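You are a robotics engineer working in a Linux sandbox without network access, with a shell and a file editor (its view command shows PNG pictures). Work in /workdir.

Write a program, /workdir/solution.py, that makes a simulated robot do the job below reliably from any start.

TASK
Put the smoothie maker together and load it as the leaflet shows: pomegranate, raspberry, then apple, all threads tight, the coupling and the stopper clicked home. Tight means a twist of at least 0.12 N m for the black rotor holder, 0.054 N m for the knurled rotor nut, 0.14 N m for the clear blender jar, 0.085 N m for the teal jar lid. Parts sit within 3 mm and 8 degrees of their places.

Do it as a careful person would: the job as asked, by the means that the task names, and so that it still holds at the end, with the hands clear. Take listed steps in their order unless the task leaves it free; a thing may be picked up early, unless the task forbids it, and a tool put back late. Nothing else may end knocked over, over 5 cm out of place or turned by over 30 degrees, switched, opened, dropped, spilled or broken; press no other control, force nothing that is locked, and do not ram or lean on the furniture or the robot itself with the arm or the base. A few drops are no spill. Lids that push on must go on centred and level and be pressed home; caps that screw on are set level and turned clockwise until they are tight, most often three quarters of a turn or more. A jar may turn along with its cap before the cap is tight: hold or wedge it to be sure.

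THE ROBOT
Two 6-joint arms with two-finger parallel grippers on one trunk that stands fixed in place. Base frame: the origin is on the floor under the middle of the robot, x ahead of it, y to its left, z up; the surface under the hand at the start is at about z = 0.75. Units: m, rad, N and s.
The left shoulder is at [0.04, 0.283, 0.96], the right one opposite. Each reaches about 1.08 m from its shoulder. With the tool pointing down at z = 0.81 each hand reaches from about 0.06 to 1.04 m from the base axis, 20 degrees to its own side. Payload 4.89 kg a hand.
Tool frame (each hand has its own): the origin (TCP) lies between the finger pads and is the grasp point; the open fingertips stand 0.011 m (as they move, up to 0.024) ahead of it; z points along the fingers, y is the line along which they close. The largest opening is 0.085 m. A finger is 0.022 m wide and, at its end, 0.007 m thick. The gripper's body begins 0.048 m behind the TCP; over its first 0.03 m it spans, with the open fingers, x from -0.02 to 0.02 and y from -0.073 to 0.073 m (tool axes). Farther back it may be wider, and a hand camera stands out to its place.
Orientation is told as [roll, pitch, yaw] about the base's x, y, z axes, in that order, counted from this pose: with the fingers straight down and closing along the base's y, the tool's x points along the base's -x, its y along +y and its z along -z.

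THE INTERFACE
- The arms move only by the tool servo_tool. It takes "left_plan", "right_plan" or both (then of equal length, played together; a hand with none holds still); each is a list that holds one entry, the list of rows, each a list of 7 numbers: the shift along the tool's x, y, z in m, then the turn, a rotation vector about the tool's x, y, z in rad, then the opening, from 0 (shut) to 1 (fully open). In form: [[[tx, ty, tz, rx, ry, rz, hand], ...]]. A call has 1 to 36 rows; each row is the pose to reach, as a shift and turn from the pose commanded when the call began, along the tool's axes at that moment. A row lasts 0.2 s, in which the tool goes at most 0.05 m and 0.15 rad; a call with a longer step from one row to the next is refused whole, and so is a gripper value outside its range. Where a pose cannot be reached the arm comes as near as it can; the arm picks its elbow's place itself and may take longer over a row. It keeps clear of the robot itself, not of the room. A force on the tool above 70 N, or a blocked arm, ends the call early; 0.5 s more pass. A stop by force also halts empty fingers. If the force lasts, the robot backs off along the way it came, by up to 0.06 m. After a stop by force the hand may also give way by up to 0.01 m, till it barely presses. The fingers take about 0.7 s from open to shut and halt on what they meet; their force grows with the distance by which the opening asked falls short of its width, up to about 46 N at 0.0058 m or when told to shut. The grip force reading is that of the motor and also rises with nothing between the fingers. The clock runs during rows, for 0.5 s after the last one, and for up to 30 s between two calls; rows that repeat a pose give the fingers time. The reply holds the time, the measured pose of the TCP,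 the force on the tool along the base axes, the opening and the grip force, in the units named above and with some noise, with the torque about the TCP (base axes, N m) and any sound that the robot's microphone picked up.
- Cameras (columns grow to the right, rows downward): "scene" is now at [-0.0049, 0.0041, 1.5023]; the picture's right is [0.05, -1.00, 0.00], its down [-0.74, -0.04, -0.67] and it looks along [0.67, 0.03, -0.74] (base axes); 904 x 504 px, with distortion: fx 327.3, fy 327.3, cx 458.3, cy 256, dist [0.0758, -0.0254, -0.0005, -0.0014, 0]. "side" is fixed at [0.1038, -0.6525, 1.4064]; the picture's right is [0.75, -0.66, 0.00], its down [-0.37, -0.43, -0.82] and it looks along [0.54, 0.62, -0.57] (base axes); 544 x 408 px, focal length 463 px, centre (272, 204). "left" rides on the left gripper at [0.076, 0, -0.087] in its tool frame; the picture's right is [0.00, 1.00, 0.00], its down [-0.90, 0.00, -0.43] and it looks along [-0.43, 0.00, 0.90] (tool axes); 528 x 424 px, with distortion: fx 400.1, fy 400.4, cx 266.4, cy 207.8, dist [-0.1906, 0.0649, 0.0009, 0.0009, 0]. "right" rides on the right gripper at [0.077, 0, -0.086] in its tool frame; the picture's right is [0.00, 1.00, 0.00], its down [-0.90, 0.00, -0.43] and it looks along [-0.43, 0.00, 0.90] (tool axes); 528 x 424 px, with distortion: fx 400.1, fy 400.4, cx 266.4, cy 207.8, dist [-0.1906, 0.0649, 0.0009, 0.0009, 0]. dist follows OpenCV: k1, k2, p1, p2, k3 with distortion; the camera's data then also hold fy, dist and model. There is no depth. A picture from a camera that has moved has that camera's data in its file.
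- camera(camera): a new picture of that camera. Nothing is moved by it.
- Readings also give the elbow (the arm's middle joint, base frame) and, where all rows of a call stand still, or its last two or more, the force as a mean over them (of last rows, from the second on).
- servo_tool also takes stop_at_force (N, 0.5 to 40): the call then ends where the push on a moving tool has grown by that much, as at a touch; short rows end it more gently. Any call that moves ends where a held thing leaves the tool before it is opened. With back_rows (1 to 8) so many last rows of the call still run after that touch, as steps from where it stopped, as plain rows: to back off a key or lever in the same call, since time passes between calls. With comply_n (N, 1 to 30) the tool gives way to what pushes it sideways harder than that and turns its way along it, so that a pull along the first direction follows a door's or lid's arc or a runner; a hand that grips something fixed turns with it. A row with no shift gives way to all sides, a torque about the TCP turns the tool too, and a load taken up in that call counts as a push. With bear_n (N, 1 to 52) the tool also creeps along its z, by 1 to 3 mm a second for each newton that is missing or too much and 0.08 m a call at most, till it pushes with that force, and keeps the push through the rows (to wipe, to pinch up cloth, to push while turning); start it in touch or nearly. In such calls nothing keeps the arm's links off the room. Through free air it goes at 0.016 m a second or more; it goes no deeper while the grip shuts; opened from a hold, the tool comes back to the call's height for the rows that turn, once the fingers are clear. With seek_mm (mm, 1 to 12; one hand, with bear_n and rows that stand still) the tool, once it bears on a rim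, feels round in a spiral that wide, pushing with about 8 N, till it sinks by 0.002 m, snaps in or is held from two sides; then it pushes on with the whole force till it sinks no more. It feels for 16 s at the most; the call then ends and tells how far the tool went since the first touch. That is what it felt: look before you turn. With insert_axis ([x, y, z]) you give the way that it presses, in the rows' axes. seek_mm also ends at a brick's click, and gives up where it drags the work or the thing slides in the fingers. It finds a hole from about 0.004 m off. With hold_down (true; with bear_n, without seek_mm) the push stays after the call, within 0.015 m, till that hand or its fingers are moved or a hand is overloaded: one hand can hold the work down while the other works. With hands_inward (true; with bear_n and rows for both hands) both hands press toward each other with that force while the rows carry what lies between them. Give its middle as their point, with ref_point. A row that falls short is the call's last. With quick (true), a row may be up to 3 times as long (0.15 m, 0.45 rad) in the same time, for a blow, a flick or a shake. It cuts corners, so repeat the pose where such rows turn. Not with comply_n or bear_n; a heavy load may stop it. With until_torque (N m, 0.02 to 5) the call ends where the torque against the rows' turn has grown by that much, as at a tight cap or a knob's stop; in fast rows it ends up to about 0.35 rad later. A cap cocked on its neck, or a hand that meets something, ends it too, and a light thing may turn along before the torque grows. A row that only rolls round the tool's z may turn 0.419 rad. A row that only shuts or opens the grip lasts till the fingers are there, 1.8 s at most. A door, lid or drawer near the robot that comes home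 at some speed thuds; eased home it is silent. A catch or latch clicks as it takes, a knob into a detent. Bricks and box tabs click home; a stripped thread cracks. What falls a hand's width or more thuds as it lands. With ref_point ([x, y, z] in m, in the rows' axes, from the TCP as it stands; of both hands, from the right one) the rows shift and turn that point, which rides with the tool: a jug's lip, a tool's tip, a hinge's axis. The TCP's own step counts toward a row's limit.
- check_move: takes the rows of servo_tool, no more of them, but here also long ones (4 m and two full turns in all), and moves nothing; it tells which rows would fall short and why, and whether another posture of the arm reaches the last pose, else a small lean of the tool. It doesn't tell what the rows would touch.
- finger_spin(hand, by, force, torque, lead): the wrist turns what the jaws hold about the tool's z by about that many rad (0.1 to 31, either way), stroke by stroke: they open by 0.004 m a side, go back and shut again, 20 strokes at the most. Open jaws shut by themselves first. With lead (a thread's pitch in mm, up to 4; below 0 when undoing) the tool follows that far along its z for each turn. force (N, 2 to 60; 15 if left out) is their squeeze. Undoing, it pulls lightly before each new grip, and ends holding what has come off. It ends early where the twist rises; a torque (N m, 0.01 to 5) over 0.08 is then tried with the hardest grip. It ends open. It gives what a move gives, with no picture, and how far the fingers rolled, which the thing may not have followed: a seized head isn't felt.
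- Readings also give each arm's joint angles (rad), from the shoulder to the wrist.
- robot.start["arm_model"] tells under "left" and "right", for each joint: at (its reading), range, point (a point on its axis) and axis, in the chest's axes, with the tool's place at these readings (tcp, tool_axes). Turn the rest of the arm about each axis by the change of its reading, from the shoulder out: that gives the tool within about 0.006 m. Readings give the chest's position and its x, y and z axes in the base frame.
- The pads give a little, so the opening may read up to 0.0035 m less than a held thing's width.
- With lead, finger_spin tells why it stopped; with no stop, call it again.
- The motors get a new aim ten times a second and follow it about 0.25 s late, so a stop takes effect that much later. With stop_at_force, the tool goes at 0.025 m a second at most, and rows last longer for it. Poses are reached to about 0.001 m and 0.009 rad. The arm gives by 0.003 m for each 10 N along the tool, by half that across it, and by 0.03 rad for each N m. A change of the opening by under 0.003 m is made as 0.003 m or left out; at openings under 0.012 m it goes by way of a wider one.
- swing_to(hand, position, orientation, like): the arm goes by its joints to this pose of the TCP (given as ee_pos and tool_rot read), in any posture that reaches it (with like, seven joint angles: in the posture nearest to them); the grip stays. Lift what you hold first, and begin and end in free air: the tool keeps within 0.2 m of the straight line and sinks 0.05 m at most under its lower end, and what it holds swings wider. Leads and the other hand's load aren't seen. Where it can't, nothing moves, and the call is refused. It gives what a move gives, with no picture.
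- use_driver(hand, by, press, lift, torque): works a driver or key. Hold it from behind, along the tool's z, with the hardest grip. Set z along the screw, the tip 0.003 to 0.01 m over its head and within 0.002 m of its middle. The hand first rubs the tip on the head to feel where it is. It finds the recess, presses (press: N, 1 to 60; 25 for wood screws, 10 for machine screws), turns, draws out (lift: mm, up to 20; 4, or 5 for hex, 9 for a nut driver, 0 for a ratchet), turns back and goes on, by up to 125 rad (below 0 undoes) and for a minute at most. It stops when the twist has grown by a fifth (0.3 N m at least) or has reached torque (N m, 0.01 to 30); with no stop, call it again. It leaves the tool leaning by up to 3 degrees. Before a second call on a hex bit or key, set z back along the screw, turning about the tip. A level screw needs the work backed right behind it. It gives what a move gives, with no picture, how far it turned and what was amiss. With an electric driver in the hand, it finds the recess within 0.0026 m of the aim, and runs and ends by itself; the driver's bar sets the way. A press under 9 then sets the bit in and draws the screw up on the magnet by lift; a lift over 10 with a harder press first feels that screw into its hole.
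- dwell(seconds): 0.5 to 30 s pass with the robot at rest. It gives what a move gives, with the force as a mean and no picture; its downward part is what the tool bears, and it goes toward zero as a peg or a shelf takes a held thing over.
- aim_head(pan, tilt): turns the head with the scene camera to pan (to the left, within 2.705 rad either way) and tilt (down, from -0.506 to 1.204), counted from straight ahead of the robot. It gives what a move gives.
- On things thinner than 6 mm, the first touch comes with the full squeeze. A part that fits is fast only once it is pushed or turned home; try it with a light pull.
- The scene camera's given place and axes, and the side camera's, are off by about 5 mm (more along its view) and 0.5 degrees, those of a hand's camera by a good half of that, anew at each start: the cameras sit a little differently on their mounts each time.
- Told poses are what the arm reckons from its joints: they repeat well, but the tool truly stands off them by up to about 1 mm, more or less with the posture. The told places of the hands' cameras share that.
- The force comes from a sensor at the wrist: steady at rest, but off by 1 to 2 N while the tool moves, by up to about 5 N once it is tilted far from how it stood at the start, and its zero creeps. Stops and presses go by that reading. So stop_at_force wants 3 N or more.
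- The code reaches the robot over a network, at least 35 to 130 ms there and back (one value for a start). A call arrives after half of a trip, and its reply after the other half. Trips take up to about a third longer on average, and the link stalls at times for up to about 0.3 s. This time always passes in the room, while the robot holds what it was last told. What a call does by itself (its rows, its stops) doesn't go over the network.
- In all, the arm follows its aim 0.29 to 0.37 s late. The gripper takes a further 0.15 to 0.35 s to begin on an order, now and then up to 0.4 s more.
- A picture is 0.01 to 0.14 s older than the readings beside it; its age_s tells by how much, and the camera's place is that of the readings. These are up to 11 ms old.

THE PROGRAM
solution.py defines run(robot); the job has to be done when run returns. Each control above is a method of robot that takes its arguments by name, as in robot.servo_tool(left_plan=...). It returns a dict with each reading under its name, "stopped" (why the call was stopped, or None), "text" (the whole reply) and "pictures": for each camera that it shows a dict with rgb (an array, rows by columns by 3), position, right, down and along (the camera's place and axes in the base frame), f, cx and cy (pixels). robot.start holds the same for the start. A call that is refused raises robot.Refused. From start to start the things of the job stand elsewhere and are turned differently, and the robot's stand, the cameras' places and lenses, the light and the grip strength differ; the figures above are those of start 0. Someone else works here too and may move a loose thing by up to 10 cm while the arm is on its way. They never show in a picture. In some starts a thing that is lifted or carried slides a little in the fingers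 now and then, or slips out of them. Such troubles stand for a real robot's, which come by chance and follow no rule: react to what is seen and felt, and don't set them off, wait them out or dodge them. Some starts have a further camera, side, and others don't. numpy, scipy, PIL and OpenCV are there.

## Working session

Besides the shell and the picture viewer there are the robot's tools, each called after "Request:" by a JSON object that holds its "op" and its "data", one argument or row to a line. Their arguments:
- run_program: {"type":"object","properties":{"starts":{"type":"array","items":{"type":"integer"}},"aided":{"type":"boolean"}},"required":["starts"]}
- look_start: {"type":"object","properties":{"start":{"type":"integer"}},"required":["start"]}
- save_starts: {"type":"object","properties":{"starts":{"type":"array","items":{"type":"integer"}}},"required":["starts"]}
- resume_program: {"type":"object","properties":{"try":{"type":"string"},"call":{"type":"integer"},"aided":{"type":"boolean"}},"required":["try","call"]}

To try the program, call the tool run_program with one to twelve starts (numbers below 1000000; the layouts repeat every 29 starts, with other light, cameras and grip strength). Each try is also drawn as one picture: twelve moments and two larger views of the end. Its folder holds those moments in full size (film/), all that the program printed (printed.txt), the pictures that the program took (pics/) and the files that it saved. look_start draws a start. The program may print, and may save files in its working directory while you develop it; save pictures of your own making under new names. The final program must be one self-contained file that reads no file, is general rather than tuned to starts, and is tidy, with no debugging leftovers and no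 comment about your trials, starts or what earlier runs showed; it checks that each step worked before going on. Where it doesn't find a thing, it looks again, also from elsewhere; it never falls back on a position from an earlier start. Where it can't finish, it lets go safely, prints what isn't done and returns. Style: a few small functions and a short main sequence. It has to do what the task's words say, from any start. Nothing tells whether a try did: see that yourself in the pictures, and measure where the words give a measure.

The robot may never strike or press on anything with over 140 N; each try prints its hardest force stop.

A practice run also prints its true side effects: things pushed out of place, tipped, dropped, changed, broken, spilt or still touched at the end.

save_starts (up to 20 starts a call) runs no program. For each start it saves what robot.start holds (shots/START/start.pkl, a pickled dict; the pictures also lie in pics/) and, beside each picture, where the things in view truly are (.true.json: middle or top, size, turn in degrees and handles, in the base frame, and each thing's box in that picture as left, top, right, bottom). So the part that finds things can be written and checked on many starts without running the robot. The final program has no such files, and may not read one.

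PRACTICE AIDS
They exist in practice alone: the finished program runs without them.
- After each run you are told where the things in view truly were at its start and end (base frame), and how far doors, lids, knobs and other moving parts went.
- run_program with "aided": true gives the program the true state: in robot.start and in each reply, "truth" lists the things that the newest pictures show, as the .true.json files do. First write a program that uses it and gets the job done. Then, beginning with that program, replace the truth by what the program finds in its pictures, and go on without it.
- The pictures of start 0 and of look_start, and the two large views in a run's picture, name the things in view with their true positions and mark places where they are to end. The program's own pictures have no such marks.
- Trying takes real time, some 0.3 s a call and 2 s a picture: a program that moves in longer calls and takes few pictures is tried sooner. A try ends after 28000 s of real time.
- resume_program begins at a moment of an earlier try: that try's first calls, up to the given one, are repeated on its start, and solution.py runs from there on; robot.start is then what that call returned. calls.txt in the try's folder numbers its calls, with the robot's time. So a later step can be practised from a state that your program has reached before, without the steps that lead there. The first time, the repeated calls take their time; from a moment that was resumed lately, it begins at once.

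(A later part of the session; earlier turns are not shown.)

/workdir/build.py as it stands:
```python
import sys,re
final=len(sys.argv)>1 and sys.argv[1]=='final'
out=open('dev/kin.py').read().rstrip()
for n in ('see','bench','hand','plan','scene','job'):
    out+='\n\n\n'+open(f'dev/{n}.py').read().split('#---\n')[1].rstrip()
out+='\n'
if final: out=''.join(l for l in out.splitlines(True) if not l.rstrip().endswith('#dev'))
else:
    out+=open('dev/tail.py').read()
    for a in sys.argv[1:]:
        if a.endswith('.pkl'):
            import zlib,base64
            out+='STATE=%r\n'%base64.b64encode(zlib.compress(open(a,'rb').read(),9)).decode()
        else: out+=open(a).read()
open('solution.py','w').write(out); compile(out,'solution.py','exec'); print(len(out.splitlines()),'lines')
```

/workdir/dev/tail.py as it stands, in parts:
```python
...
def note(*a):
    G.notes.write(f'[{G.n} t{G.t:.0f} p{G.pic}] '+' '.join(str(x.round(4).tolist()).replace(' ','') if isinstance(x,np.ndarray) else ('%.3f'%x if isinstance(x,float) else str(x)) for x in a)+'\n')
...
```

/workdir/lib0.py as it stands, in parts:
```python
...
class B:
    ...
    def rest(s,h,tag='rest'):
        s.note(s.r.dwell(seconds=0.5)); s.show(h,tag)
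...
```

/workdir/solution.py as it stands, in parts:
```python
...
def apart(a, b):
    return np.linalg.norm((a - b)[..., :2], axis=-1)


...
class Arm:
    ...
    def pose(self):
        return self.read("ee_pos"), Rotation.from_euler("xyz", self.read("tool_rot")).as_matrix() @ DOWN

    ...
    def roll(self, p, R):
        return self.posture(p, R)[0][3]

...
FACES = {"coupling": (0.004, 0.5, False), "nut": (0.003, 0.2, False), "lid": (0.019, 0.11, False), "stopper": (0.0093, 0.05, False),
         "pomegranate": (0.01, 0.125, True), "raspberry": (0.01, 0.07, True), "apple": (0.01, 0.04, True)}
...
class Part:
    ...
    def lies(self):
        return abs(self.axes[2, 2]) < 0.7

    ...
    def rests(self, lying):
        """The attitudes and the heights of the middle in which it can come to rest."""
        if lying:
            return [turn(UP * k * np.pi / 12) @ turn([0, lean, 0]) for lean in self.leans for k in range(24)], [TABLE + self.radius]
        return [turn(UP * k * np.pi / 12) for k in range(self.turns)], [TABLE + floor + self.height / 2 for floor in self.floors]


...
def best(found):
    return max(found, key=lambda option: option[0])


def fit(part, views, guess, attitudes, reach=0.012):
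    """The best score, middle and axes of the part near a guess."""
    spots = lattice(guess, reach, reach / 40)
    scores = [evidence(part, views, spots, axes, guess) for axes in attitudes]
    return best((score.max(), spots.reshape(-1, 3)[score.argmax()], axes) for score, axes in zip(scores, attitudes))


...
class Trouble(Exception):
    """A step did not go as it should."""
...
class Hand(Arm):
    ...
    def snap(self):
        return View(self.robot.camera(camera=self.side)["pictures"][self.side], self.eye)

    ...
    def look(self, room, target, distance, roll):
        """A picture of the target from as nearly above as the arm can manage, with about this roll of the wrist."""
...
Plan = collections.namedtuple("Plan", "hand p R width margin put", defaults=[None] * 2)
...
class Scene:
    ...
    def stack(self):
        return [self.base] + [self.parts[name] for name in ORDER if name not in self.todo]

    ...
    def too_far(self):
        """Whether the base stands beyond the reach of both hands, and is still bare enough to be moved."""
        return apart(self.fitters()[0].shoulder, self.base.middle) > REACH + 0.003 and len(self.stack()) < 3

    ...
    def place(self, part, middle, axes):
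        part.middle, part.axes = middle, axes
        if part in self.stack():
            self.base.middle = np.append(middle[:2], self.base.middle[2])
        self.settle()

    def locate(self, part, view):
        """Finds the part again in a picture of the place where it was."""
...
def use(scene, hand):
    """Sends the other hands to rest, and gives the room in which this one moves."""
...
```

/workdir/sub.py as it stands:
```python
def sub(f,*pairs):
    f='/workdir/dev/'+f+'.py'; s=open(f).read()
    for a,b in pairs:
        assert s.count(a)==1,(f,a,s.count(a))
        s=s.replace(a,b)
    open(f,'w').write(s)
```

```bash
cd /workdir; grep -h "locate" runs/06*/notes.txt | awk '{r=(($9>$11)?$9:$11)/$7; printf "%s %.2f %s %s %s %s\n",$5,r,$7,$9,$11,$12}' | sort -k1,1 -k2,2n | awk '{c[$1]++; if(c[$1]<=4) print}'; grep -h TROUBLE runs/06[12]*/notes.txt | cut -c1-200
```

```text
apple 1.06 0.62 0.66 0.66 e[0.0,-1.4,0.0]
apple 1.21 0.56 0.67 0.68 e[-0.5,-1.3,0.0]
apple 1.23 0.61 0.75 0.74 e[-0.2,0.7,0.0]
apple 1.27 0.56 0.71 0.71 e[1.1,1.3,0.0]
base 1.12 0.77 0.86 0.86 e[0.7,-0.9,0.0]
base 1.14 0.76 0.87 0.87 e[-0.6,0.5,0.0]
base 1.14 0.77 0.87 0.88 e[-0.3,2.5,0.0]
base 1.15 0.75 0.86 0.86 e[0.4,1.9,0.0]
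coupling 0.88 0.66 0.58 0.58 e[-0.2,0.3,0.0]
coupling 0.90 0.60 0.54 0.54 e[-0.8,2.3,-3.0]
coupling 0.97 0.60 0.58 0.58 e[-0.5,2.3,-3.0]
coupling 0.98 0.60 0.58 0.59 e[-1.3,1.9,-3.0]
holder 0.84 0.61 0.51 0.51 e[1.3,-1.7,-0.5]
holder 0.92 0.61 0.56 0.56 e[1.8,-1.2,-0.5]
holder 0.92 0.63 0.58 0.58 e[-4.8,2.8,-0.5]
holder 0.94 0.52 0.48 0.49 e[0.9,-2.3,-0.5]
jar 0.55 0.42 0.22 0.23 e[11.0,-4.5,0.5]
jar 0.57 0.42 0.24 0.24 e[0.5,-1.4,0.0]
jar 0.58 0.59 0.34 0.34 e[0.7,-0.9,0.5]
jar 0.60 0.42 0.25 0.25 e[0.8,-1.4,0.5]
lid 1.11 0.71 0.79 0.79 e[0.2,-1.4,0.0]
lid 1.13 0.71 0.80 0.80 e[0.6,0.7,0.5]
lid 1.13 0.72 0.81 0.81 e[-0.0,-1.7,0.0]
lid 1.14 0.69 0.79 0.79 e[-0.7,0.6,0.0]
nut 0.91 0.58 0.53 0.53 e[1.3,0.4,0.4]
nut 0.95 0.58 0.55 0.55 e[0.0,-0.7,0.4]
nut 0.97 0.58 0.56 0.56 e[0.5,-0.4,0.4]
nut 0.98 0.56 0.00 0.55 e[0.9,-0.7,0.0]
pomegranate 1.07 0.68 0.73 0.73 e[0.1,0.3,0.0]
pomegranate 1.19 0.52 0.62 0.62 e[-1.1,-1.1,0.0]
pomegranate 1.21 0.68 0.82 0.82 e[-0.5,0.3,0.0]
pomegranate 1.22 0.67 0.82 0.82 e[-1.8,1.3,0.0]
raspberry 1.20 0.74 0.89 0.89 e[-0.2,2.9,0.0]
raspberry 1.20 0.74 0.89 0.89 e[0.6,1.7,0.0]
raspberry 1.23 0.71 0.87 0.87 e[-2.6,1.0,0.0]
raspberry 1.24 0.71 0.88 0.88 e[-1.2,3.4,-6.0]
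ring 0.50 0.48 0.24 0.24 e[0.4,1.2,0.0]
ring 0.51 0.47 0.24 0.24 e[0.3,-1.8,0.0]
ring 0.52 0.48 0.25 0.25 e[0.4,0.7,0.0]
ring 0.52 0.50 0.26 0.26 e[1.7,1.4,0.0]
rotor 1.30 0.47 0.61 0.61 e[-0.5,0.1,0.0]
rotor 1.40 0.40 0.56 0.56 e[0.7,-0.1,0.0]
rotor 1.41 0.39 0.55 0.55 e[-0.1,-0.5,0.0]
rotor 1.42 0.33 0.47 0.47 e[0.4,0.0,0.0]
stopper 1.03 0.65 0.67 0.67 e[2.0,1.8,0.0]
stopper 1.10 0.59 0.65 0.65 e[-0.9,1.6,-3.0]
stopper 1.16 0.61 0.71 0.71 e[-0.3,1.3,0.0]
stopper 1.20 0.59 0.71 0.71 e[-0.7,2.5,-0.5]
[183 t382 p44] TROUBLE the coupling is not in the grip ['assemble', 'go_on', 'fetch', 'take']
[664 t1198 p82] TROUBLE the left hand was stopped: stopped in row 9 (left hand): the held thing left the tool; the commanded pose is now the measured one ['assemble', 'go_on', 'set_on', 'aim', 'travel
[359 t640 p61] TROUBLE the nut is not in the grip ['assemble', 'go_on', 'fetch', 'take']
[146 t310 p37] TROUBLE the right hand was stopped: stopped in row 4 (right hand): the held thing left the tool; the commanded pose is now the measured one ['assemble', 'prepare', 'make_room', 'put_dow
[556 t1006 p75] TROUBLE the left hand was stopped: stopped in row 1 (left hand): the held thing left the tool; the commanded pose is now the measured one ['assemble', 'go_on', 'set_on', 'aim', 'travel
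[733 t1331 p111] TROUBLE the pomegranate has slid in the fingers ['assemble', 'go_on', 'set_on']
[807 t1458 p137] TROUBLE the right hand was stopped: stopped in row 3 (right hand): the held thing left the tool; the commanded pose is now the measured one ['assemble', 'go_on', 'set_on', 'aim', 'tra
[886 t1614 p165] TROUBLE the pomegranate has slid in the fingers ['assemble', 'go_on', 'set_on']
[118 t264 p32] TROUBLE no way to take the nut ['assemble', 'prepare', 'make_room', 'next_errand']
[183 t402 p56] TROUBLE the nut is not in the grip ['assemble', 'prepare', 'make_room', 'take']
[289 t605 p87] TROUBLE no way to take the nut ['assemble', 'prepare', 'make_room', 'next_errand']
[345 t696 p109] TROUBLE no way to take the nut ['assemble', 'prepare', 'make_room', 'next_errand']
[101 t236 p29] TROUBLE the ring is not in the grip ['assemble', 'prepare', 'make_room', 'take']
[726 t1411 p107] TROUBLE the pomegranate has slid in the fingers ['assemble', 'go_on', 'set_on']
[514 t959 p63] TROUBLE the jar has slid in the fingers ['assemble', 'go_on', 'set_on']
```

```bash
cd /workdir; cat > /tmp/e1.py <<'EOF'
import sys; sys.path.insert(0,'/workdir')
from sub import sub
sub('scene',
('''        """Finds the part again in a picture of the place where it was."""''','''        """Finds the part again in a picture of the place where it was; tells whether it did."""'''),
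('''        if score < 0.45 * part.score:
            raise Trouble(f"the {part.name} is not where it was")
''','''        if score < (0.33 if part in self.stack() or part.name == "jar" else 0.45) * part.score:
            return False
'''),
('''        self.place(part, middle, axes)

    def examine''','''        self.place(part, middle, axes)
        return True

    def examine'''),
('''        """Tells from a close picture how a fallen part has come to rest. Which end of a lying one is its top stays open."""''',
'''        """Finds how a fallen part has come to rest, if this close picture shows it. Which end of a lying one is its top stays open."""'''),
('''        self.place(part, *(lying if''','''        note("examine", part.name, "%.2f %.2f %.2f" % (part.score, standing[0], lying[0]))  #dev
        if max(standing[0], lying[0]) < 0.55 * part.score:
            return False
        self.place(part, *(lying if'''),
('''        part.fallen = False
''','''        part.fallen = False
        return True
'''))
sub('job',
('''def close_in(scene, part, choose):''','''def inspect(scene, hand, part, judge, distance, roll):
    """Looks at the part, from one side after the other until a picture satisfies the judge."""
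    if not any(judge(part, hand.look(use(scene, hand), part.middle, distance, roll)) for roll in (roll, *SIDES)):
        raise Trouble(f"the {part.name} is not where it was")


def close_in(scene, part, choose):'''),
('''        scene.locate(part, plan.hand.look(use(scene, plan.hand), before, 0.24, plan.hand.roll(plan.p, plan.R)))
''','''        inspect(scene, plan.hand, part, scene.locate, 0.24, plan.hand.roll(plan.p, plan.R))
'''),
('''        scene.examine(part, hand.look(use(scene, hand), part.middle, 0.15, hand.roll(*hand.pose())))
''','''        inspect(scene, hand, part, scene.examine, 0.15, hand.roll(*hand.pose()))
'''),
('''for roll in (2.1, 0.0, -2.1)]''','''for roll in SIDES]'''),
('''STROKE, CROSS = (2.6, -2.3), (1.0, -0.57)''','''# Rolls of the wrist: from and to in a stroke of screwing, two that cross at a right angle, and three all round.
STROKE, CROSS, SIDES = (2.6, -2.3), (1.0, -0.57), (2.1, 0.0, -2.1)'''),
('''        scene.locate(mark, hand.snap())
        if scene.too_far()''','''        if not scene.locate(mark, hand.snap()):
            break
        if scene.too_far()'''),
('''        score, part.middle, part.axes = best(fit(part, [view], guess, part.rests(lying)[0], 0.024) for lying in {False, part.name in FACES})
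''','''        found = [fit(part, [view], guess, part.rests(lying)[0], reach) for lying in {False, part.name in FACES} for reach in (0.008, 0.024)]
        score, part.middle, part.axes = max(found, key=lambda option: option[0] - 8 * apart(option[1], guess))
'''),
('''        found = (lying_grasps if part.lies() else grasps)(part, [0.0])
        plan = Plan(hand, *min(found, key''','''        ways = (lying_grasps if part.lies() else grasps)(part, [0.0])
        plan = Plan(hand, *min(ways, key'''),
)
EOF
python3 /tmp/e1.py && python3 build.py final && awk '{print length}' solution.py | sort -n | tail -5; python3 -m pyflakes solution.py 2>&1 | head; grep -n "def assemble" -A 16 solution.py
```

```text
1288 lines
136
136
137
139
140
python3.13: No module named pyflakes
1265:def assemble(scene, again):
1266-    for hand in scene.hands:
1267-        withdraw(scene, hand)
1268-    if scene.seated(scene.loose()[0]):
1269-        return recover(scene, scene.loose()[0])
1270-    prepare(scene, again)
1271-    for part in scene.loose():
1272-        hand = fetch(scene, part)
1273-        set_on(scene, hand, part)
1274-        make_fast(scene, hand, part)
1275-
1276-
1277-def run(robot):
1278-    scene, troubles = Scene([Hand(robot, side) for side in ("left", "right")]), collections.Counter()
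1279-    while scene.todo and troubles[scene.todo[0]] < TRIES:
1280-        try:
1281-            assemble(scene, again=bool(troubles))
```

Request:
{"op": "run_program", "data": {
  "starts": [100,101,102,103,104,105,106,107,108,109,110,111]
}}

```text
start 100: the program ran to its end; ended at 1571 s after 884 calls; force stops 0; side effects: none; picture: runs/065_start100/film.png
truly, at the start (base frame, m): white motor base middle [0.746, -0.084, 0.788], turned -87.0 degrees; pink sealing ring middle [0.738, 0.17, 0.768], turned -96.0 degrees; steel rotor middle [0.828, 0.161, 0.771], turned -96.0 degrees; frozen pomegranate puck middle [0.831, -0.204, 0.77], turned -115.0 degrees; frozen raspberry puck middle [0.782, -0.328, 0.763], turned 108.0 degrees; frozen apple puck middle [0.6, -0.192, 0.763], turned -67.0 degrees; orange drive coupling middle [0.858, -0.001, 0.757], turned -79.0 degrees; black rotor holder middle [0.558, 0.086, 0.777], turned -7.0 degrees; knurled rotor nut middle [0.614, -0.05, 0.756], turned -105.0 degrees; clear blender jar middle [0.79, 0.064, 0.779], turned -6.0 degrees; teal jar lid middle [0.518, -0.053, 0.76], turned 65.0 degrees; white stopper middle [0.852, -0.117, 0.759], turned 63.0 degrees; red bottle cap middle [0.63, -0.395, 0.758], turned -90.0 degrees; long white plate middle [0.726, -0.25, 0.753], turned -62.0 degrees; pink bottle cap middle [0.695, -0.395, 0.758], turned -90.0 degrees; pomegranate shot bottle middle [0.77, -0.395, 0.79], turned -90.0 degrees
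truly, at the end (base frame, m): white motor base middle [0.744, -0.084, 0.788], turned -83.0 degrees; pink sealing ring middle [0.744, -0.084, 0.843], turned -75.0 degrees; steel rotor middle [0.744, -0.084, 0.859], turned -76.0 degrees; frozen pomegranate puck middle [0.742, -0.085, 0.889], turned -42.0 degrees; frozen raspberry puck middle [0.747, -0.084, 0.915], turned 164.0 degrees; frozen apple puck middle [0.742, -0.083, 0.941], turned -10.0 degrees; orange drive coupling middle [0.744, -0.084, 0.823], turned 29.0 degrees; black rotor holder middle [0.744, -0.084, 0.844], turned -139.0 degrees; knurled rotor nut middle [0.744, -0.084, 0.871], turned -78.0 degrees; clear blender jar middle [0.744, -0.084, 0.906], turned -139.0 degrees; teal jar lid middle [0.744, -0.084, 0.97], turned 33.0 degrees; white stopper middle [0.744, -0.084, 0.983], turned 124.0 degrees
The smoothie maker is put together and loaded.

start 101: the program ran to its end; ended at 1743 s after 991 calls; force stops 0; side effects: none; picture: runs/065_start101/film.png
truly, at the start (base frame, m): white motor base middle [0.766, -0.159, 0.788], turned -89.0 degrees; pink sealing ring middle [0.75, 0.093, 0.768], turned -92.0 degrees; steel rotor middle [0.841, 0.091, 0.771], turned -92.0 degrees; frozen pomegranate puck middle [0.611, -0.107, 0.763], turned 156.0 degrees; frozen raspberry puck middle [0.792, -0.358, 0.77], turned -88.0 degrees; frozen apple puck middle [0.871, -0.113, 0.763], turned -54.0 degrees; orange drive coupling middle [0.674, -0.105, 0.757], turned -101.0 degrees; black rotor holder middle [0.792, -0.013, 0.777], turned -88.0 degrees; knurled rotor nut middle [1.037, 0.044, 0.756], turned 80.0 degrees; clear blender jar middle [0.89, -0.031, 0.811],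 turned -88.0 degrees; teal jar lid middle [0.825, 0.199, 0.76], turned 79.0 degrees; white stopper middle [0.584, -0.028, 0.759], turned 173.0 degrees; red bottle cap middle [0.68, -0.445, 0.758], turned -90.0 degrees; pink bottle cap middle [0.68, -0.515, 0.758], turned -90.0 degrees; pink bottle cap middle [0.745, -0.445, 0.758], turned -90.0 degrees; yellow bottle cap middle [0.745, -0.515, 0.758], turned -90.0 degrees
truly, at the end (base frame, m): white motor base middle [0.762, -0.161, 0.788], turned -94.0 degrees; pink sealing ring middle [0.762, -0.161, 0.843], turned -86.0 degrees; steel rotor middle [0.762, -0.161, 0.859], turned -69.0 degrees; frozen pomegranate puck middle [0.76, -0.162, 0.89], turned -144.0 degrees; frozen raspberry puck middle [0.763, -0.162, 0.916], turned -26.0 degrees; frozen apple puck middle [0.761, -0.159, 0.942], turned 13.0 degrees; orange drive coupling middle [0.762, -0.161, 0.823], turned -93.0 degrees; black rotor holder middle [0.762, -0.161, 0.844], turned 143.0 degrees; knurled rotor nut middle [0.762, -0.161, 0.871], turned 101.0 degrees; clear blender jar middle [0.762, -0.161, 0.906], turned 135.0 degrees; teal jar lid middle [0.762, -0.161, 0.97], turned 21.0 degrees; white stopper middle [0.762, -0.161, 0.983], turned -106.0 degrees
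Trouble: the right hand was stopped: stopped in row 5 (right hand): the held thing left the tool; the commanded pose is now the measured one
The smoothie maker is put together and loaded.

start 102: the program ran to its end; ended at 1524 s after 854 calls; force stops 1, the hardest at 70 N; side effects: none; picture: runs/065_start102/film.png
truly, at the start (base frame, m): white motor base middle [0.791, -0.043, 0.788], turned 95.0 degrees; pink sealing ring middle [0.89, 0.206, 0.768], turned -121.0 degrees; steel rotor middle [0.968, 0.159, 0.771], turned -121.0 degrees; frozen pomegranate puck middle [0.85, -0.161, 0.77], turned -147.0 degrees; frozen raspberry puck middle [0.799, -0.274, 0.763], turned -97.0 degrees; frozen apple puck middle [0.676, -0.069, 0.763], turned -165.0 degrees; orange drive coupling middle [0.584, 0.093, 0.757], turned 15.0 degrees; black rotor holder middle [0.688, 0.173, 0.777], turned -175.0 degrees; knurled rotor nut middle [0.905, -0.088, 0.756], turned -73.0 degrees; clear blender jar middle [0.897, 0.032, 0.779], turned 170.0 degrees; teal jar lid middle [0.556, -0.014, 0.76], turned 130.0 degrees; white stopper middle [0.715, 0.273, 0.759], turned -173.0 degrees; red bottle cap middle [0.68, -0.345, 0.758], turned -90.0 degrees; small drying board middle [0.927, 0.184, 0.76], turned -121.0 degrees; pink bottle cap middle [0.68, -0.415, 0.758], turned -90.0 degrees; pink bottle cap middle [0.745, -0.345, 0.758], turned -90.0 degrees
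truly, at the end (base frame, m): white motor base middle [0.797, -0.044, 0.788], turned 95.0 degrees; pink sealing ring middle [0.797, -0.044, 0.843], turned -123.0 degrees; steel rotor middle [0.798, -0.044, 0.859], turned -63.0 degrees; frozen pomegranate puck middle [0.794, -0.045, 0.89], turned -77.0 degrees; frozen raspberry puck middle [0.797, -0.046, 0.916], turned -36.0 degrees; frozen apple puck middle [0.798, -0.046, 0.942], turned -50.0 degrees; orange drive coupling middle [0.797, -0.044, 0.823], turned 54.0 degrees; black rotor holder middle [0.797, -0.044, 0.844], turned 54.0 degrees; knurled rotor nut middle [0.797, -0.044, 0.871], turned -27.0 degrees; clear blender jar middle [0.797, -0.044, 0.906], turned 54.0 degrees; teal jar lid middle [0.797, -0.044, 0.97], turned 85.0 degrees; white stopper middle [0.797, -0.044, 0.983], turned -139.0 degrees
The smoothie maker is put together and loaded.

start 103: the program ran to its end; ended at 1906 s after 1031 calls; force stops 0; side effects: none; picture: runs/065_start103/film.png
truly, at the start (base frame, m): white motor base middle [0.775, 0.048, 0.788], turned 176.0 degrees; pink sealing ring middle [0.762, 0.312, 0.768], turned -88.0 degrees; steel rotor middle [0.853, 0.316, 0.771], turned -88.0 degrees; frozen pomegranate puck middle [0.767, -0.159, 0.763], turned 141.0 degrees; frozen raspberry puck middle [0.88, 0.042, 0.763], turned -29.0 degrees; frozen apple puck middle [0.833, -0.067, 0.77], turned 89.0 degrees; orange drive coupling middle [0.592, 0.073, 0.757], turned 66.0 degrees; black rotor holder middle [0.891, 0.185, 0.777], turned -179.0 degrees; knurled rotor nut middle [0.652, 0.193, 0.756], turned 171.0 degrees; clear blender jar middle [0.621, 0.357, 0.779], turned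 -57.0 degrees; teal jar lid middle [0.966, 0.319, 0.76], turned -4.0 degrees; white stopper middle [0.667, 0.084, 0.759], turned 35.0 degrees; small drying board middle [0.805, 0.314, 0.76], turned -88.0 degrees; red bottle cap middle [0.68, -0.245, 0.758], turned -90.0 degrees; pink bottle cap middle [0.68, -0.315, 0.758], turned -90.0 degrees; pink bottle cap middle [0.745, -0.245, 0.758], turned -90.0 degrees
truly, at the end (base frame, m): white motor base middle [0.773, 0.049, 0.788], turned 174.0 degrees; pink sealing ring middle [0.773, 0.049, 0.843], turned -112.0 degrees; steel rotor middle [0.773, 0.049, 0.859], turned -93.0 degrees; frozen pomegranate puck middle [0.772, 0.051, 0.89], turned -130.0 degrees; frozen raspberry puck middle [0.773, 0.049, 0.916], turned 28.0 degrees; frozen apple puck middle [0.772, 0.05, 0.942], turned 178.0 degrees; orange drive coupling middle [0.773, 0.049, 0.823], turned 151.0 degrees; black rotor holder middle [0.773, 0.049, 0.844], turned 18.0 degrees; knurled rotor nut middle [0.773, 0.049, 0.871], turned -128.0 degrees; clear blender jar middle [0.773, 0.049, 0.906], turned -152.0 degrees; teal jar lid middle [0.773, 0.049, 0.97], turned -37.0 degrees; white stopper middle [0.773, 0.049, 0.983], turned 151.0 degrees
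Trouble: the rotor doesn't go in
Trouble: the left hand was stopped: stopped in row 5 (left hand): the held thing left the tool; the commanded pose is now the measured one
The smoothie maker is put together and loaded.

start 104: the program ran to its end; ended at 1582 s after 834 calls; force stops 0; side effects: none; picture: runs/065_start104/film.png
truly, at the start (base frame, m): white motor base middle [0.79, 0.02, 0.788], turned -90.0 degrees; pink sealing ring middle [0.777, 0.249, 0.768], turned -88.0 degrees; steel rotor middle [0.868, 0.252, 0.771], turned -88.0 degrees; frozen pomegranate puck middle [0.639, 0.07, 0.763], turned -109.0 degrees; frozen raspberry puck middle [0.891, -0.079, 0.77], turned -70.0 degrees; frozen apple puck middle [0.591, -0.066, 0.763], turned 113.0 degrees; orange drive coupling middle [0.66, -0.011, 0.757], turned -133.0 degrees; black rotor holder middle [0.567, 0.191, 0.777], turned 85.0 degrees; knurled rotor nut middle [0.663, 0.239, 0.756], turned -30.0 degrees; clear blender jar middle [0.753, 0.147, 0.779], turned -180.0 degrees; teal jar lid middle [0.888, 0.145, 0.76], turned -48.0 degrees; white stopper middle [0.852, -0.229, 0.759], turned 142.0 degrees; red bottle cap middle [0.68, -0.295, 0.758], turned -90.0 degrees; pink bottle cap middle [0.745, -0.295, 0.758], turned -90.0 degrees; small drying board middle [0.82, 0.251, 0.76], turned -88.0 degrees; pink bottle cap middle [0.68, -0.365, 0.758], turned -90.0 degrees
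truly, at the end (base frame, m): white motor base middle [0.791, 0.016, 0.788], turned -88.0 degrees; pink sealing ring middle [0.791, 0.016, 0.843], turned 9.0 degrees; steel rotor middle [0.791, 0.017, 0.859], turned -10.0 degrees; frozen pomegranate puck middle [0.792, 0.014, 0.89], turned -38.0 degrees; frozen raspberry puck middle [0.79, 0.017, 0.916], turned -12.0 degrees; frozen apple puck middle [0.794, 0.016, 0.942], turned -173.0 degrees; orange drive coupling middle [0.791, 0.016, 0.823], turned -47.0 degrees; black rotor holder middle [0.791, 0.016, 0.844], turned -35.0 degrees; knurled rotor nut middle [0.791, 0.016, 0.871], turned 42.0 degrees; clear blender jar middle [0.791, 0.016, 0.906], turned 40.0 degrees; teal jar lid middle [0.791, 0.016, 0.97], turned -115.0 degrees; white stopper middle [0.791, 0.016, 0.983], turned -135.0 degrees
The smoothie maker is put together and loaded.

start 105: the program ran to its end; ended at 1529 s after 820 calls; force stops 0; side effects: none; picture: runs/065_start105/film.png
truly, at the start (base frame, m): white motor base middle [0.765, 0.018, 0.788], turned 0.0 degrees; pink sealing ring middle [0.615, 0.159, 0.768], turned -90.0 degrees; steel rotor middle [0.706, 0.158, 0.771], turned -90.0 degrees; frozen pomegranate puck middle [0.771, -0.094, 0.763], turned -144.0 degrees; frozen raspberry puck middle [0.6, 0.003, 0.763], turned -80.0 degrees; frozen apple puck middle [0.675, -0.108, 0.763], turned 154.0 degrees; orange drive coupling middle [0.584, -0.117, 0.757], turned -135.0 degrees; black rotor holder middle [0.497, 0.11, 0.777], turned -13.0 degrees; knurled rotor nut middle [0.658, -0.035, 0.756], turned 45.0 degrees; clear blender jar middle [0.898, 0.134, 0.779], turned -92.0 degrees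; teal jar lid middle [0.464, 0.009, 0.76], turned -89.0 degrees; white stopper middle [0.513, -0.065, 0.759], turned 47.0 degrees; pomegranate shot bottle middle [0.72, -0.395, 0.79], turned -90.0 degrees; long white plate middle [0.7, -0.23, 0.753], turned -90.0 degrees; raspberry shot bottle middle [0.79, -0.395, 0.79], turned -90.0 degrees; pink bottle cap middle [0.645, -0.395, 0.758], turned -90.0 degrees
truly, at the end (base frame, m): white motor base middle [0.765, 0.015, 0.788], turned -1.0 degrees; pink sealing ring middle [0.765, 0.016, 0.843], turned -26.0 degrees; steel rotor middle [0.765, 0.016, 0.859], turned -13.0 degrees; frozen pomegranate puck middle [0.766, 0.015, 0.89], turned -78.0 degrees; frozen raspberry puck middle [0.763, 0.013, 0.916], turned -14.0 degrees; frozen apple puck middle [0.766, 0.018, 0.942], turned -138.0 degrees; orange drive coupling middle [0.765, 0.015, 0.823], turned -75.0 degrees; black rotor holder middle [0.765, 0.015, 0.844], turned -118.0 degrees; knurled rotor nut middle [0.765, 0.015, 0.871], turned 161.0 degrees; clear blender jar middle [0.765, 0.015, 0.906], turned -5.0 degrees; teal jar lid middle [0.765, 0.015, 0.97], turned -108.0 degrees; white stopper middle [0.765, 0.015, 0.983], turned 113.0 degrees
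The smoothie maker is put together and loaded.

start 106: the program ran to its end; ended at 1880 s after 1031 calls; force stops 0; side effects: none; picture: runs/065_start106/film.png
truly, at the start (base frame, m): white motor base middle [0.776, -0.085, 0.788], turned -85.0 degrees; pink sealing ring middle [0.791, 0.138, 0.768], turned -87.0 degrees; steel rotor middle [0.882, 0.142, 0.771], turned -87.0 degrees; frozen pomegranate puck middle [0.655, -0.051, 0.763], turned 7.0 degrees; frozen raspberry puck middle [0.835, -0.32, 0.763], turned 102.0 degrees; frozen apple puck middle [0.743, -0.184, 0.769], turned -79.0 degrees; orange drive coupling middle [0.65, 0.165, 0.757], turned 21.0 degrees; black rotor holder middle [0.871, 0.037, 0.777], turned -70.0 degrees; knurled rotor nut middle [0.904, -0.068, 0.756], turned -151.0 degrees; clear blender jar middle [1.001, 0.165, 0.779], turned 87.0 degrees; teal jar lid middle [0.556, -0.039, 0.76], turned 179.0 degrees; white stopper middle [0.601, -0.262, 0.759], turned 112.0 degrees; small drying board middle [0.834, 0.14, 0.76], turned -87.0 degrees; red bottle cap middle [0.68, -0.395, 0.758], turned -90.0 degrees
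truly, at the end (base frame, m): white motor base middle [0.776, -0.086, 0.788], turned -86.0 degrees; pink sealing ring middle [0.776, -0.085, 0.843], turned 143.0 degrees; steel rotor middle [0.776, -0.085, 0.859], turned -64.0 degrees; frozen pomegranate puck middle [0.778, -0.085, 0.889], turned 136.0 degrees; frozen raspberry puck middle [0.776, -0.084, 0.915], turned 179.0 degrees; frozen apple puck middle [0.776, -0.088, 0.941], turned -23.0 degrees; orange drive coupling middle [0.776, -0.086, 0.823], turned 64.0 degrees; black rotor holder middle [0.776, -0.086, 0.844], turned -145.0 degrees; knurled rotor nut middle [0.776, -0.086, 0.871], turned -129.0 degrees; clear blender jar middle [0.776, -0.086, 0.906], turned -29.0 degrees; teal jar lid middle [0.776, -0.086, 0.97], turned 152.0 degrees; white stopper middle [0.776, -0.086, 0.983], turned -174.0 degrees
Trouble: the holder has slid in the fingers
Trouble: the right hand was stopped: stopped in row 5 (right hand): the held thing left the tool; the commanded pose is now the measured one
The smoothie maker is put together and loaded.

start 107: the program ran to its end; ended at 699 s after 365 calls; force stops 0; side effects: none; picture: runs/065_start107/film.png
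truly, at the start (base frame, m): white motor base middle [0.507, 0.021, 0.788], turned -174.0 degrees; pink sealing ring middle [0.708, 0.132, 0.768], turned -108.0 degrees; steel rotor middle [0.794, 0.104, 0.771], turned -108.0 degrees; frozen pomegranate puck middle [0.627, -0.214, 0.77], turned -129.0 degrees; frozen raspberry puck middle [0.867, -0.197, 0.763], turned 81.0 degrees; frozen apple puck middle [0.63, -0.379, 0.763], turned -124.0 degrees; orange drive coupling middle [0.571, 0.121, 0.757], turned -123.0 degrees; black rotor holder middle [0.584, -0.12, 0.777], turned -114.0 degrees; knurled rotor nut middle [0.856, -0.041, 0.756], turned 127.0 degrees; clear blender jar middle [0.722, -0.019, 0.779], turned -107.0 degrees; teal jar lid middle [0.833, -0.121, 0.76], turned -89.0 degrees; white stopper middle [0.756, -0.132, 0.759], turned -43.0 degrees; long white plate middle [0.699, -0.25, 0.753], turned -103.0 degrees; red bottle cap middle [0.63, -0.445, 0.758], turned -90.0 degrees; pink bottle cap middle [0.695, -0.445, 0.758], turned -90.0 degrees; small drying board middle [0.749, 0.119, 0.76], turned -108.0 degrees
truly, at the end (base frame, m): white motor base middle [0.507, 0.021, 0.788], turned -174.0 degrees; pink sealing ring middle [0.708, 0.132, 0.768], turned -108.0 degrees; steel rotor middle [0.794, 0.104, 0.771], turned -108.0 degrees; frozen pomegranate puck middle [0.627, -0.214, 0.77], turned -129.0 degrees; frozen raspberry puck middle [0.867, -0.197, 0.763], turned 81.0 degrees; frozen apple puck middle [0.63, -0.379, 0.763], turned -124.0 degrees; orange drive coupling middle [0.571, 0.121, 0.757], turned -123.0 degrees; black rotor holder middle [0.584, -0.12, 0.777], turned -114.0 degrees; knurled rotor nut middle [0.856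, -0.041, 0.756], turned 127.0 degrees; clear blender jar middle [0.718, -0.02, 0.811], turned 175.0 degrees; teal jar lid middle [0.833, -0.121, 0.76], turned -89.0 degrees; white stopper middle [0.756, -0.132, 0.759], turned -43.0 degrees
Trouble: no way to take the ring
Trouble: no way to take the ring
Trouble: no way to take the ring
Trouble: no way to take the ring
Trouble: no way to take the ring
Trouble: no way to take the ring
Not done: coupling, holder, ring, rotor, nut, jar, pomegranate, raspberry, apple, lid, stopper

start 108: the program ran to its end; ended at 1560 s after 852 calls; force stops 0; side effects: none; picture: runs/065_start108/film.png
truly, at the start (base frame, m): white motor base middle [0.712, 0.111, 0.788], turned 79.0 degrees; pink sealing ring middle [0.843, 0.185, 0.768], turned -94.0 degrees; steel rotor middle [0.934, 0.178, 0.771], turned -94.0 degrees; frozen pomegranate puck middle [0.877, -0.086, 0.768], turned 93.0 degrees; frozen raspberry puck middle [0.769, -0.247, 0.763], turned -95.0 degrees; frozen apple puck middle [0.662, -0.189, 0.763], turned 157.0 degrees; orange drive coupling middle [0.672, 0.238, 0.757], turned 21.0 degrees; black rotor holder middle [1.068, 0.176, 0.777], turned -24.0 degrees; knurled rotor nut middle [0.95, 0.264, 0.756], turned -161.0 degrees; clear blender jar middle [0.876, 0.009, 0.779], turned -164.0 degrees; teal jar lid middle [0.749, -0.026, 0.76], turned 138.0 degrees; white stopper middle [0.959, -0.264, 0.759], turned -24.0 degrees; red bottle cap middle [0.73, -0.345, 0.758], turned -90.0 degrees; pink bottle cap middle [0.795, -0.345, 0.758], turned -90.0 degrees; pink bottle cap middle [0.73, -0.415, 0.758], turned -90.0 degrees; pomegranate shot bottle middle [0.87, -0.345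, 0.79], turned -90.0 degrees
truly, at the end (base frame, m): white motor base middle [0.713, 0.112, 0.788], turned 76.0 degrees; pink sealing ring middle [0.713, 0.112, 0.843], turned 27.0 degrees; steel rotor middle [0.713, 0.111, 0.859], turned -7.0 degrees; frozen pomegranate puck middle [0.711, 0.114, 0.89], turned -168.0 degrees; frozen raspberry puck middle [0.711, 0.111, 0.915], turned -21.0 degrees; frozen apple puck middle [0.714, 0.111, 0.941], turned -118.0 degrees; orange drive coupling middle [0.713, 0.112, 0.823], turned 73.0 degrees; black rotor holder middle [0.713, 0.112, 0.844], turned -116.0 degrees; knurled rotor nut middle [0.713, 0.112, 0.871], turned -125.0 degrees; clear blender jar middle [0.713, 0.112, 0.906], turned -16.0 degrees; teal jar lid middle [0.713, 0.112, 0.97], turned 128.0 degrees; white stopper middle [0.713, 0.112, 0.983], turned 168.0 degrees
The smoothie maker is put together and loaded.

start 109: the program ran to its end; ended at 1833 s after 932 calls; force stops 0; side effects: mb jar on the floor; picture: runs/065_start109/film.png
truly, at the start (base frame, m): white motor base middle [0.645, 0.136, 0.788], turned -83.0 degrees; pink sealing ring middle [0.798, 0.292, 0.768], turned -99.0 degrees; steel rotor middle [0.888, 0.278, 0.771], turned -99.0 degrees; frozen pomegranate puck middle [0.869, -0.209, 0.767], turned 171.0 degrees; frozen raspberry puck middle [0.603, -0.07, 0.763], turned 100.0 degrees; frozen apple puck middle [0.737, -0.118, 0.77], turned -101.0 degrees; orange drive coupling middle [0.791, -0.039, 0.757], turned -153.0 degrees; black rotor holder middle [0.883, 0.004, 0.777], turned -176.0 degrees; knurled rotor nut middle [0.796, 0.131, 0.756], turned 94.0 degrees; clear blender jar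 middle [0.896, 0.133, 0.779], turned 41.0 degrees; teal jar lid middle [0.642, 0.308, 0.76], turned 61.0 degrees; white stopper middle [0.634, -0.152, 0.759], turned -101.0 degrees; small drying board middle [0.84, 0.286, 0.76], turned -99.0 degrees; red bottle cap middle [0.68, -0.295, 0.758], turned -90.0 degrees; pink bottle cap middle [0.745, -0.295, 0.758], turned -90.0 degrees; pink bottle cap middle [0.68, -0.365, 0.758], turned -90.0 degrees
truly, at the end (base frame, m): white motor base middle [0.645, 0.136, 0.788], turned -83.0 degrees; pink sealing ring middle [0.645, 0.136, 0.843], turned -167.0 degrees; steel rotor middle [0.645, 0.136, 0.859], turned -112.0 degrees; frozen pomegranate puck middle [0.68, -0.022, 0.763], turned -176.0 degrees; frozen raspberry puck middle [0.607, -0.073, 0.763], turned 99.0 degrees; frozen apple puck middle [0.6, -0.241, 0.763], turned -115.0 degrees; orange drive coupling middle [0.645, 0.136, 0.823], turned -68.0 degrees; black rotor holder middle [0.645, 0.136, 0.844], turned 58.0 degrees; knurled rotor nut middle [0.645, 0.136, 0.871], turned -142.0 degrees; clear blender jar middle [-0.188, -0.218, 0.029], turned -106.0 degrees; teal jar lid middle [0.642, 0.308, 0.76], turned 61.0 degrees; white stopper middle [0.634, -0.152, 0.759], turned -101.0 degrees
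Trouble: the nut has slid in the fingers
Trouble: the left hand was stopped: stopped in row 1 (left hand): the held thing left the tool; the commanded pose is now the measured one
Trouble: the jar is not to be seen
Trouble: the jar is not to be seen
Trouble: the jar is not to be seen
Trouble: the jar is not to be seen
Trouble: the jar is not to be seen
Not done: jar, pomegranate, raspberry, apple, lid, stopper

start 110: the program ran to its end; ended at 1848 s after 1049 calls; force stops 0; side effects: none; picture: runs/065_start110/film.png
truly, at the start (base frame, m): white motor base middle [0.806, -0.001, 0.788], turned -70.0 degrees; pink sealing ring middle [0.83, 0.249, 0.768], turned -91.0 degrees; steel rotor middle [0.921, 0.247, 0.771], turned -91.0 degrees; frozen pomegranate puck middle [0.684, 0.083, 0.763], turned 94.0 degrees; frozen raspberry puck middle [0.929, -0.005, 0.763], turned 100.0 degrees; frozen apple puck middle [0.655, -0.138, 0.763], turned -105.0 degrees; orange drive coupling middle [0.911, 0.112, 0.757], turned -20.0 degrees; black rotor holder middle [0.832, 0.129, 0.777], turned -45.0 degrees; knurled rotor nut middle [0.823, -0.246, 0.756], turned -92.0 degrees; clear blender jar middle [1.07, 0.251, 0.779], turned 60.0 degrees; teal jar lid middle [0.648, 0.267, 0.76], turned -122.0 degrees; white stopper middle [0.74, 0.142, 0.759], turned 104.0 degrees; red bottle cap middle [0.73, -0.295, 0.758], turned -90.0 degrees; pink bottle cap middle [0.795, -0.295, 0.758], turned -90.0 degrees; pink bottle cap middle [0.73, -0.365, 0.758], turned -90.0 degrees; pomegranate shot bottle middle [0.87, -0.295, 0.79], turned -90.0 degrees
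truly, at the end (base frame, m): white motor base middle [0.798, -0.006, 0.788], turned -68.0 degrees; pink sealing ring middle [0.798, -0.006, 0.843], turned 166.0 degrees; steel rotor middle [0.799, -0.006, 0.859], turned -39.0 degrees; frozen pomegranate puck middle [0.799, -0.007, 0.889], turned 140.0 degrees; frozen raspberry puck middle [0.799, -0.005, 0.915], turned -164.0 degrees; frozen apple puck middle [0.797, -0.004, 0.941], turned -41.0 degrees; orange drive coupling middle [0.798, -0.006, 0.823], turned 30.0 degrees; black rotor holder middle [0.798, -0.006, 0.844], turned 165.0 degrees; knurled rotor nut middle [0.798, -0.006, 0.871], turned -1.0 degrees; clear blender jar middle [0.798, -0.006, 0.906], turned 38.0 degrees; teal jar lid middle [0.798, -0.006, 0.97], turned -159.0 degrees; white stopper middle [0.798, -0.006, 0.983], turned 157.0 degrees
The smoothie maker is put together and loaded.

start 111: the program ran to its end; ended at 1781 s after 980 calls; force stops 0; side effects: none; picture: runs/065_start111/film.png
truly, at the start (base frame, m): white motor base middle [0.82, -0.009, 0.788], turned -95.0 degrees; pink sealing ring middle [0.767, 0.221, 0.768], turned -103.0 degrees; steel rotor middle [0.855, 0.2, 0.771], turned -103.0 degrees; frozen pomegranate puck middle [0.592, -0.106, 0.763], turned -113.0 degrees; frozen raspberry puck middle [0.848, 0.11, 0.763], turned -88.0 degrees; frozen apple puck middle [0.649, -0.021, 0.763], turned -99.0 degrees; orange drive coupling middle [0.969, 0.231, 0.757], turned 153.0 degrees; black rotor holder middle [0.967, 0.297, 0.777], turned -14.0 degrees; knurled rotor nut middle [0.723, -0.005, 0.756], turned -29.0 degrees; clear blender jar middle [0.635, 0.233, 0.779], turned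 95.0 degrees; teal jar lid middle [0.653, 0.089, 0.76], turned 169.0 degrees; white stopper middle [0.713, -0.063, 0.759], turned -90.0 degrees; red bottle cap middle [0.68, -0.295, 0.758], turned -90.0 degrees; pink bottle cap middle [0.745, -0.295, 0.758], turned -90.0 degrees; long white plate middle [0.8, -0.13, 0.753], turned -90.0 degrees; pomegranate shot bottle middle [0.82, -0.295, 0.79], turned -90.0 degrees
truly, at the end (base frame, m): white motor base middle [0.873, 0.023, 0.788], turned -97.0 degrees; pink sealing ring middle [0.874, 0.023, 0.843], turned -92.0 degrees; steel rotor middle [0.874, 0.023, 0.859], turned -95.0 degrees; frozen pomegranate puck middle [0.592, -0.106, 0.763], turned -113.0 degrees; frozen raspberry puck middle [0.848, 0.11, 0.763], turned -88.0 degrees; frozen apple puck middle [0.649, -0.021, 0.763], turned -99.0 degrees; orange drive coupling middle [0.873, 0.023, 0.823], turned -163.0 degrees; black rotor holder middle [0.873, 0.023, 0.844], turned -88.0 degrees; knurled rotor nut middle [0.873, 0.023, 0.871], turned 41.0 degrees; clear blender jar middle [0.639, 0.24, 0.811], turned -42.0 degrees; teal jar lid middle [0.653, 0.089, 0.76], turned 169.0 degrees; white stopper middle [0.713, -0.063, 0.759], turned -90.0 degrees
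Trouble: the holder has slid in the fingers
Trouble: the left hand finds no way
Trouble: the left hand finds no way
Trouble: the left hand finds no way
Trouble: the left hand finds no way
Trouble: the left hand finds no way
Trouble: the left hand finds no way
Not done: jar, pomegranate, raspberry, apple, lid, stopper
```

```bash
cd /workdir; ls runs/065_start107 runs/065_start107/pics | head -30; head -5 runs/065_start109/calls.txt; grep -n -i -E "left the tool|thud|heard" runs/065_start109/calls.txt | cut -c1-260
```

```text
runs/065_start107:
calls.txt
film
film.png
pics
printed.txt
solution.py

runs/065_start107/pics:
000_left.json
000_left.png
000_right.json
000_right.png
000_scene.json
000_scene.png
000_side.json
000_side.png
010_left.json
010_left.png
013_left.json
013_left.png
015_left.json
015_left.png
019_left.json
019_left.png
021_left.json
021_left.png
023_left.json
023_left.png
026_left.json
1 1.6 s servo_tool
2 2.7 s servo_tool
3 7.1 s servo_tool
4 8.0 s servo_tool
5 9.1 s servo_tool
```

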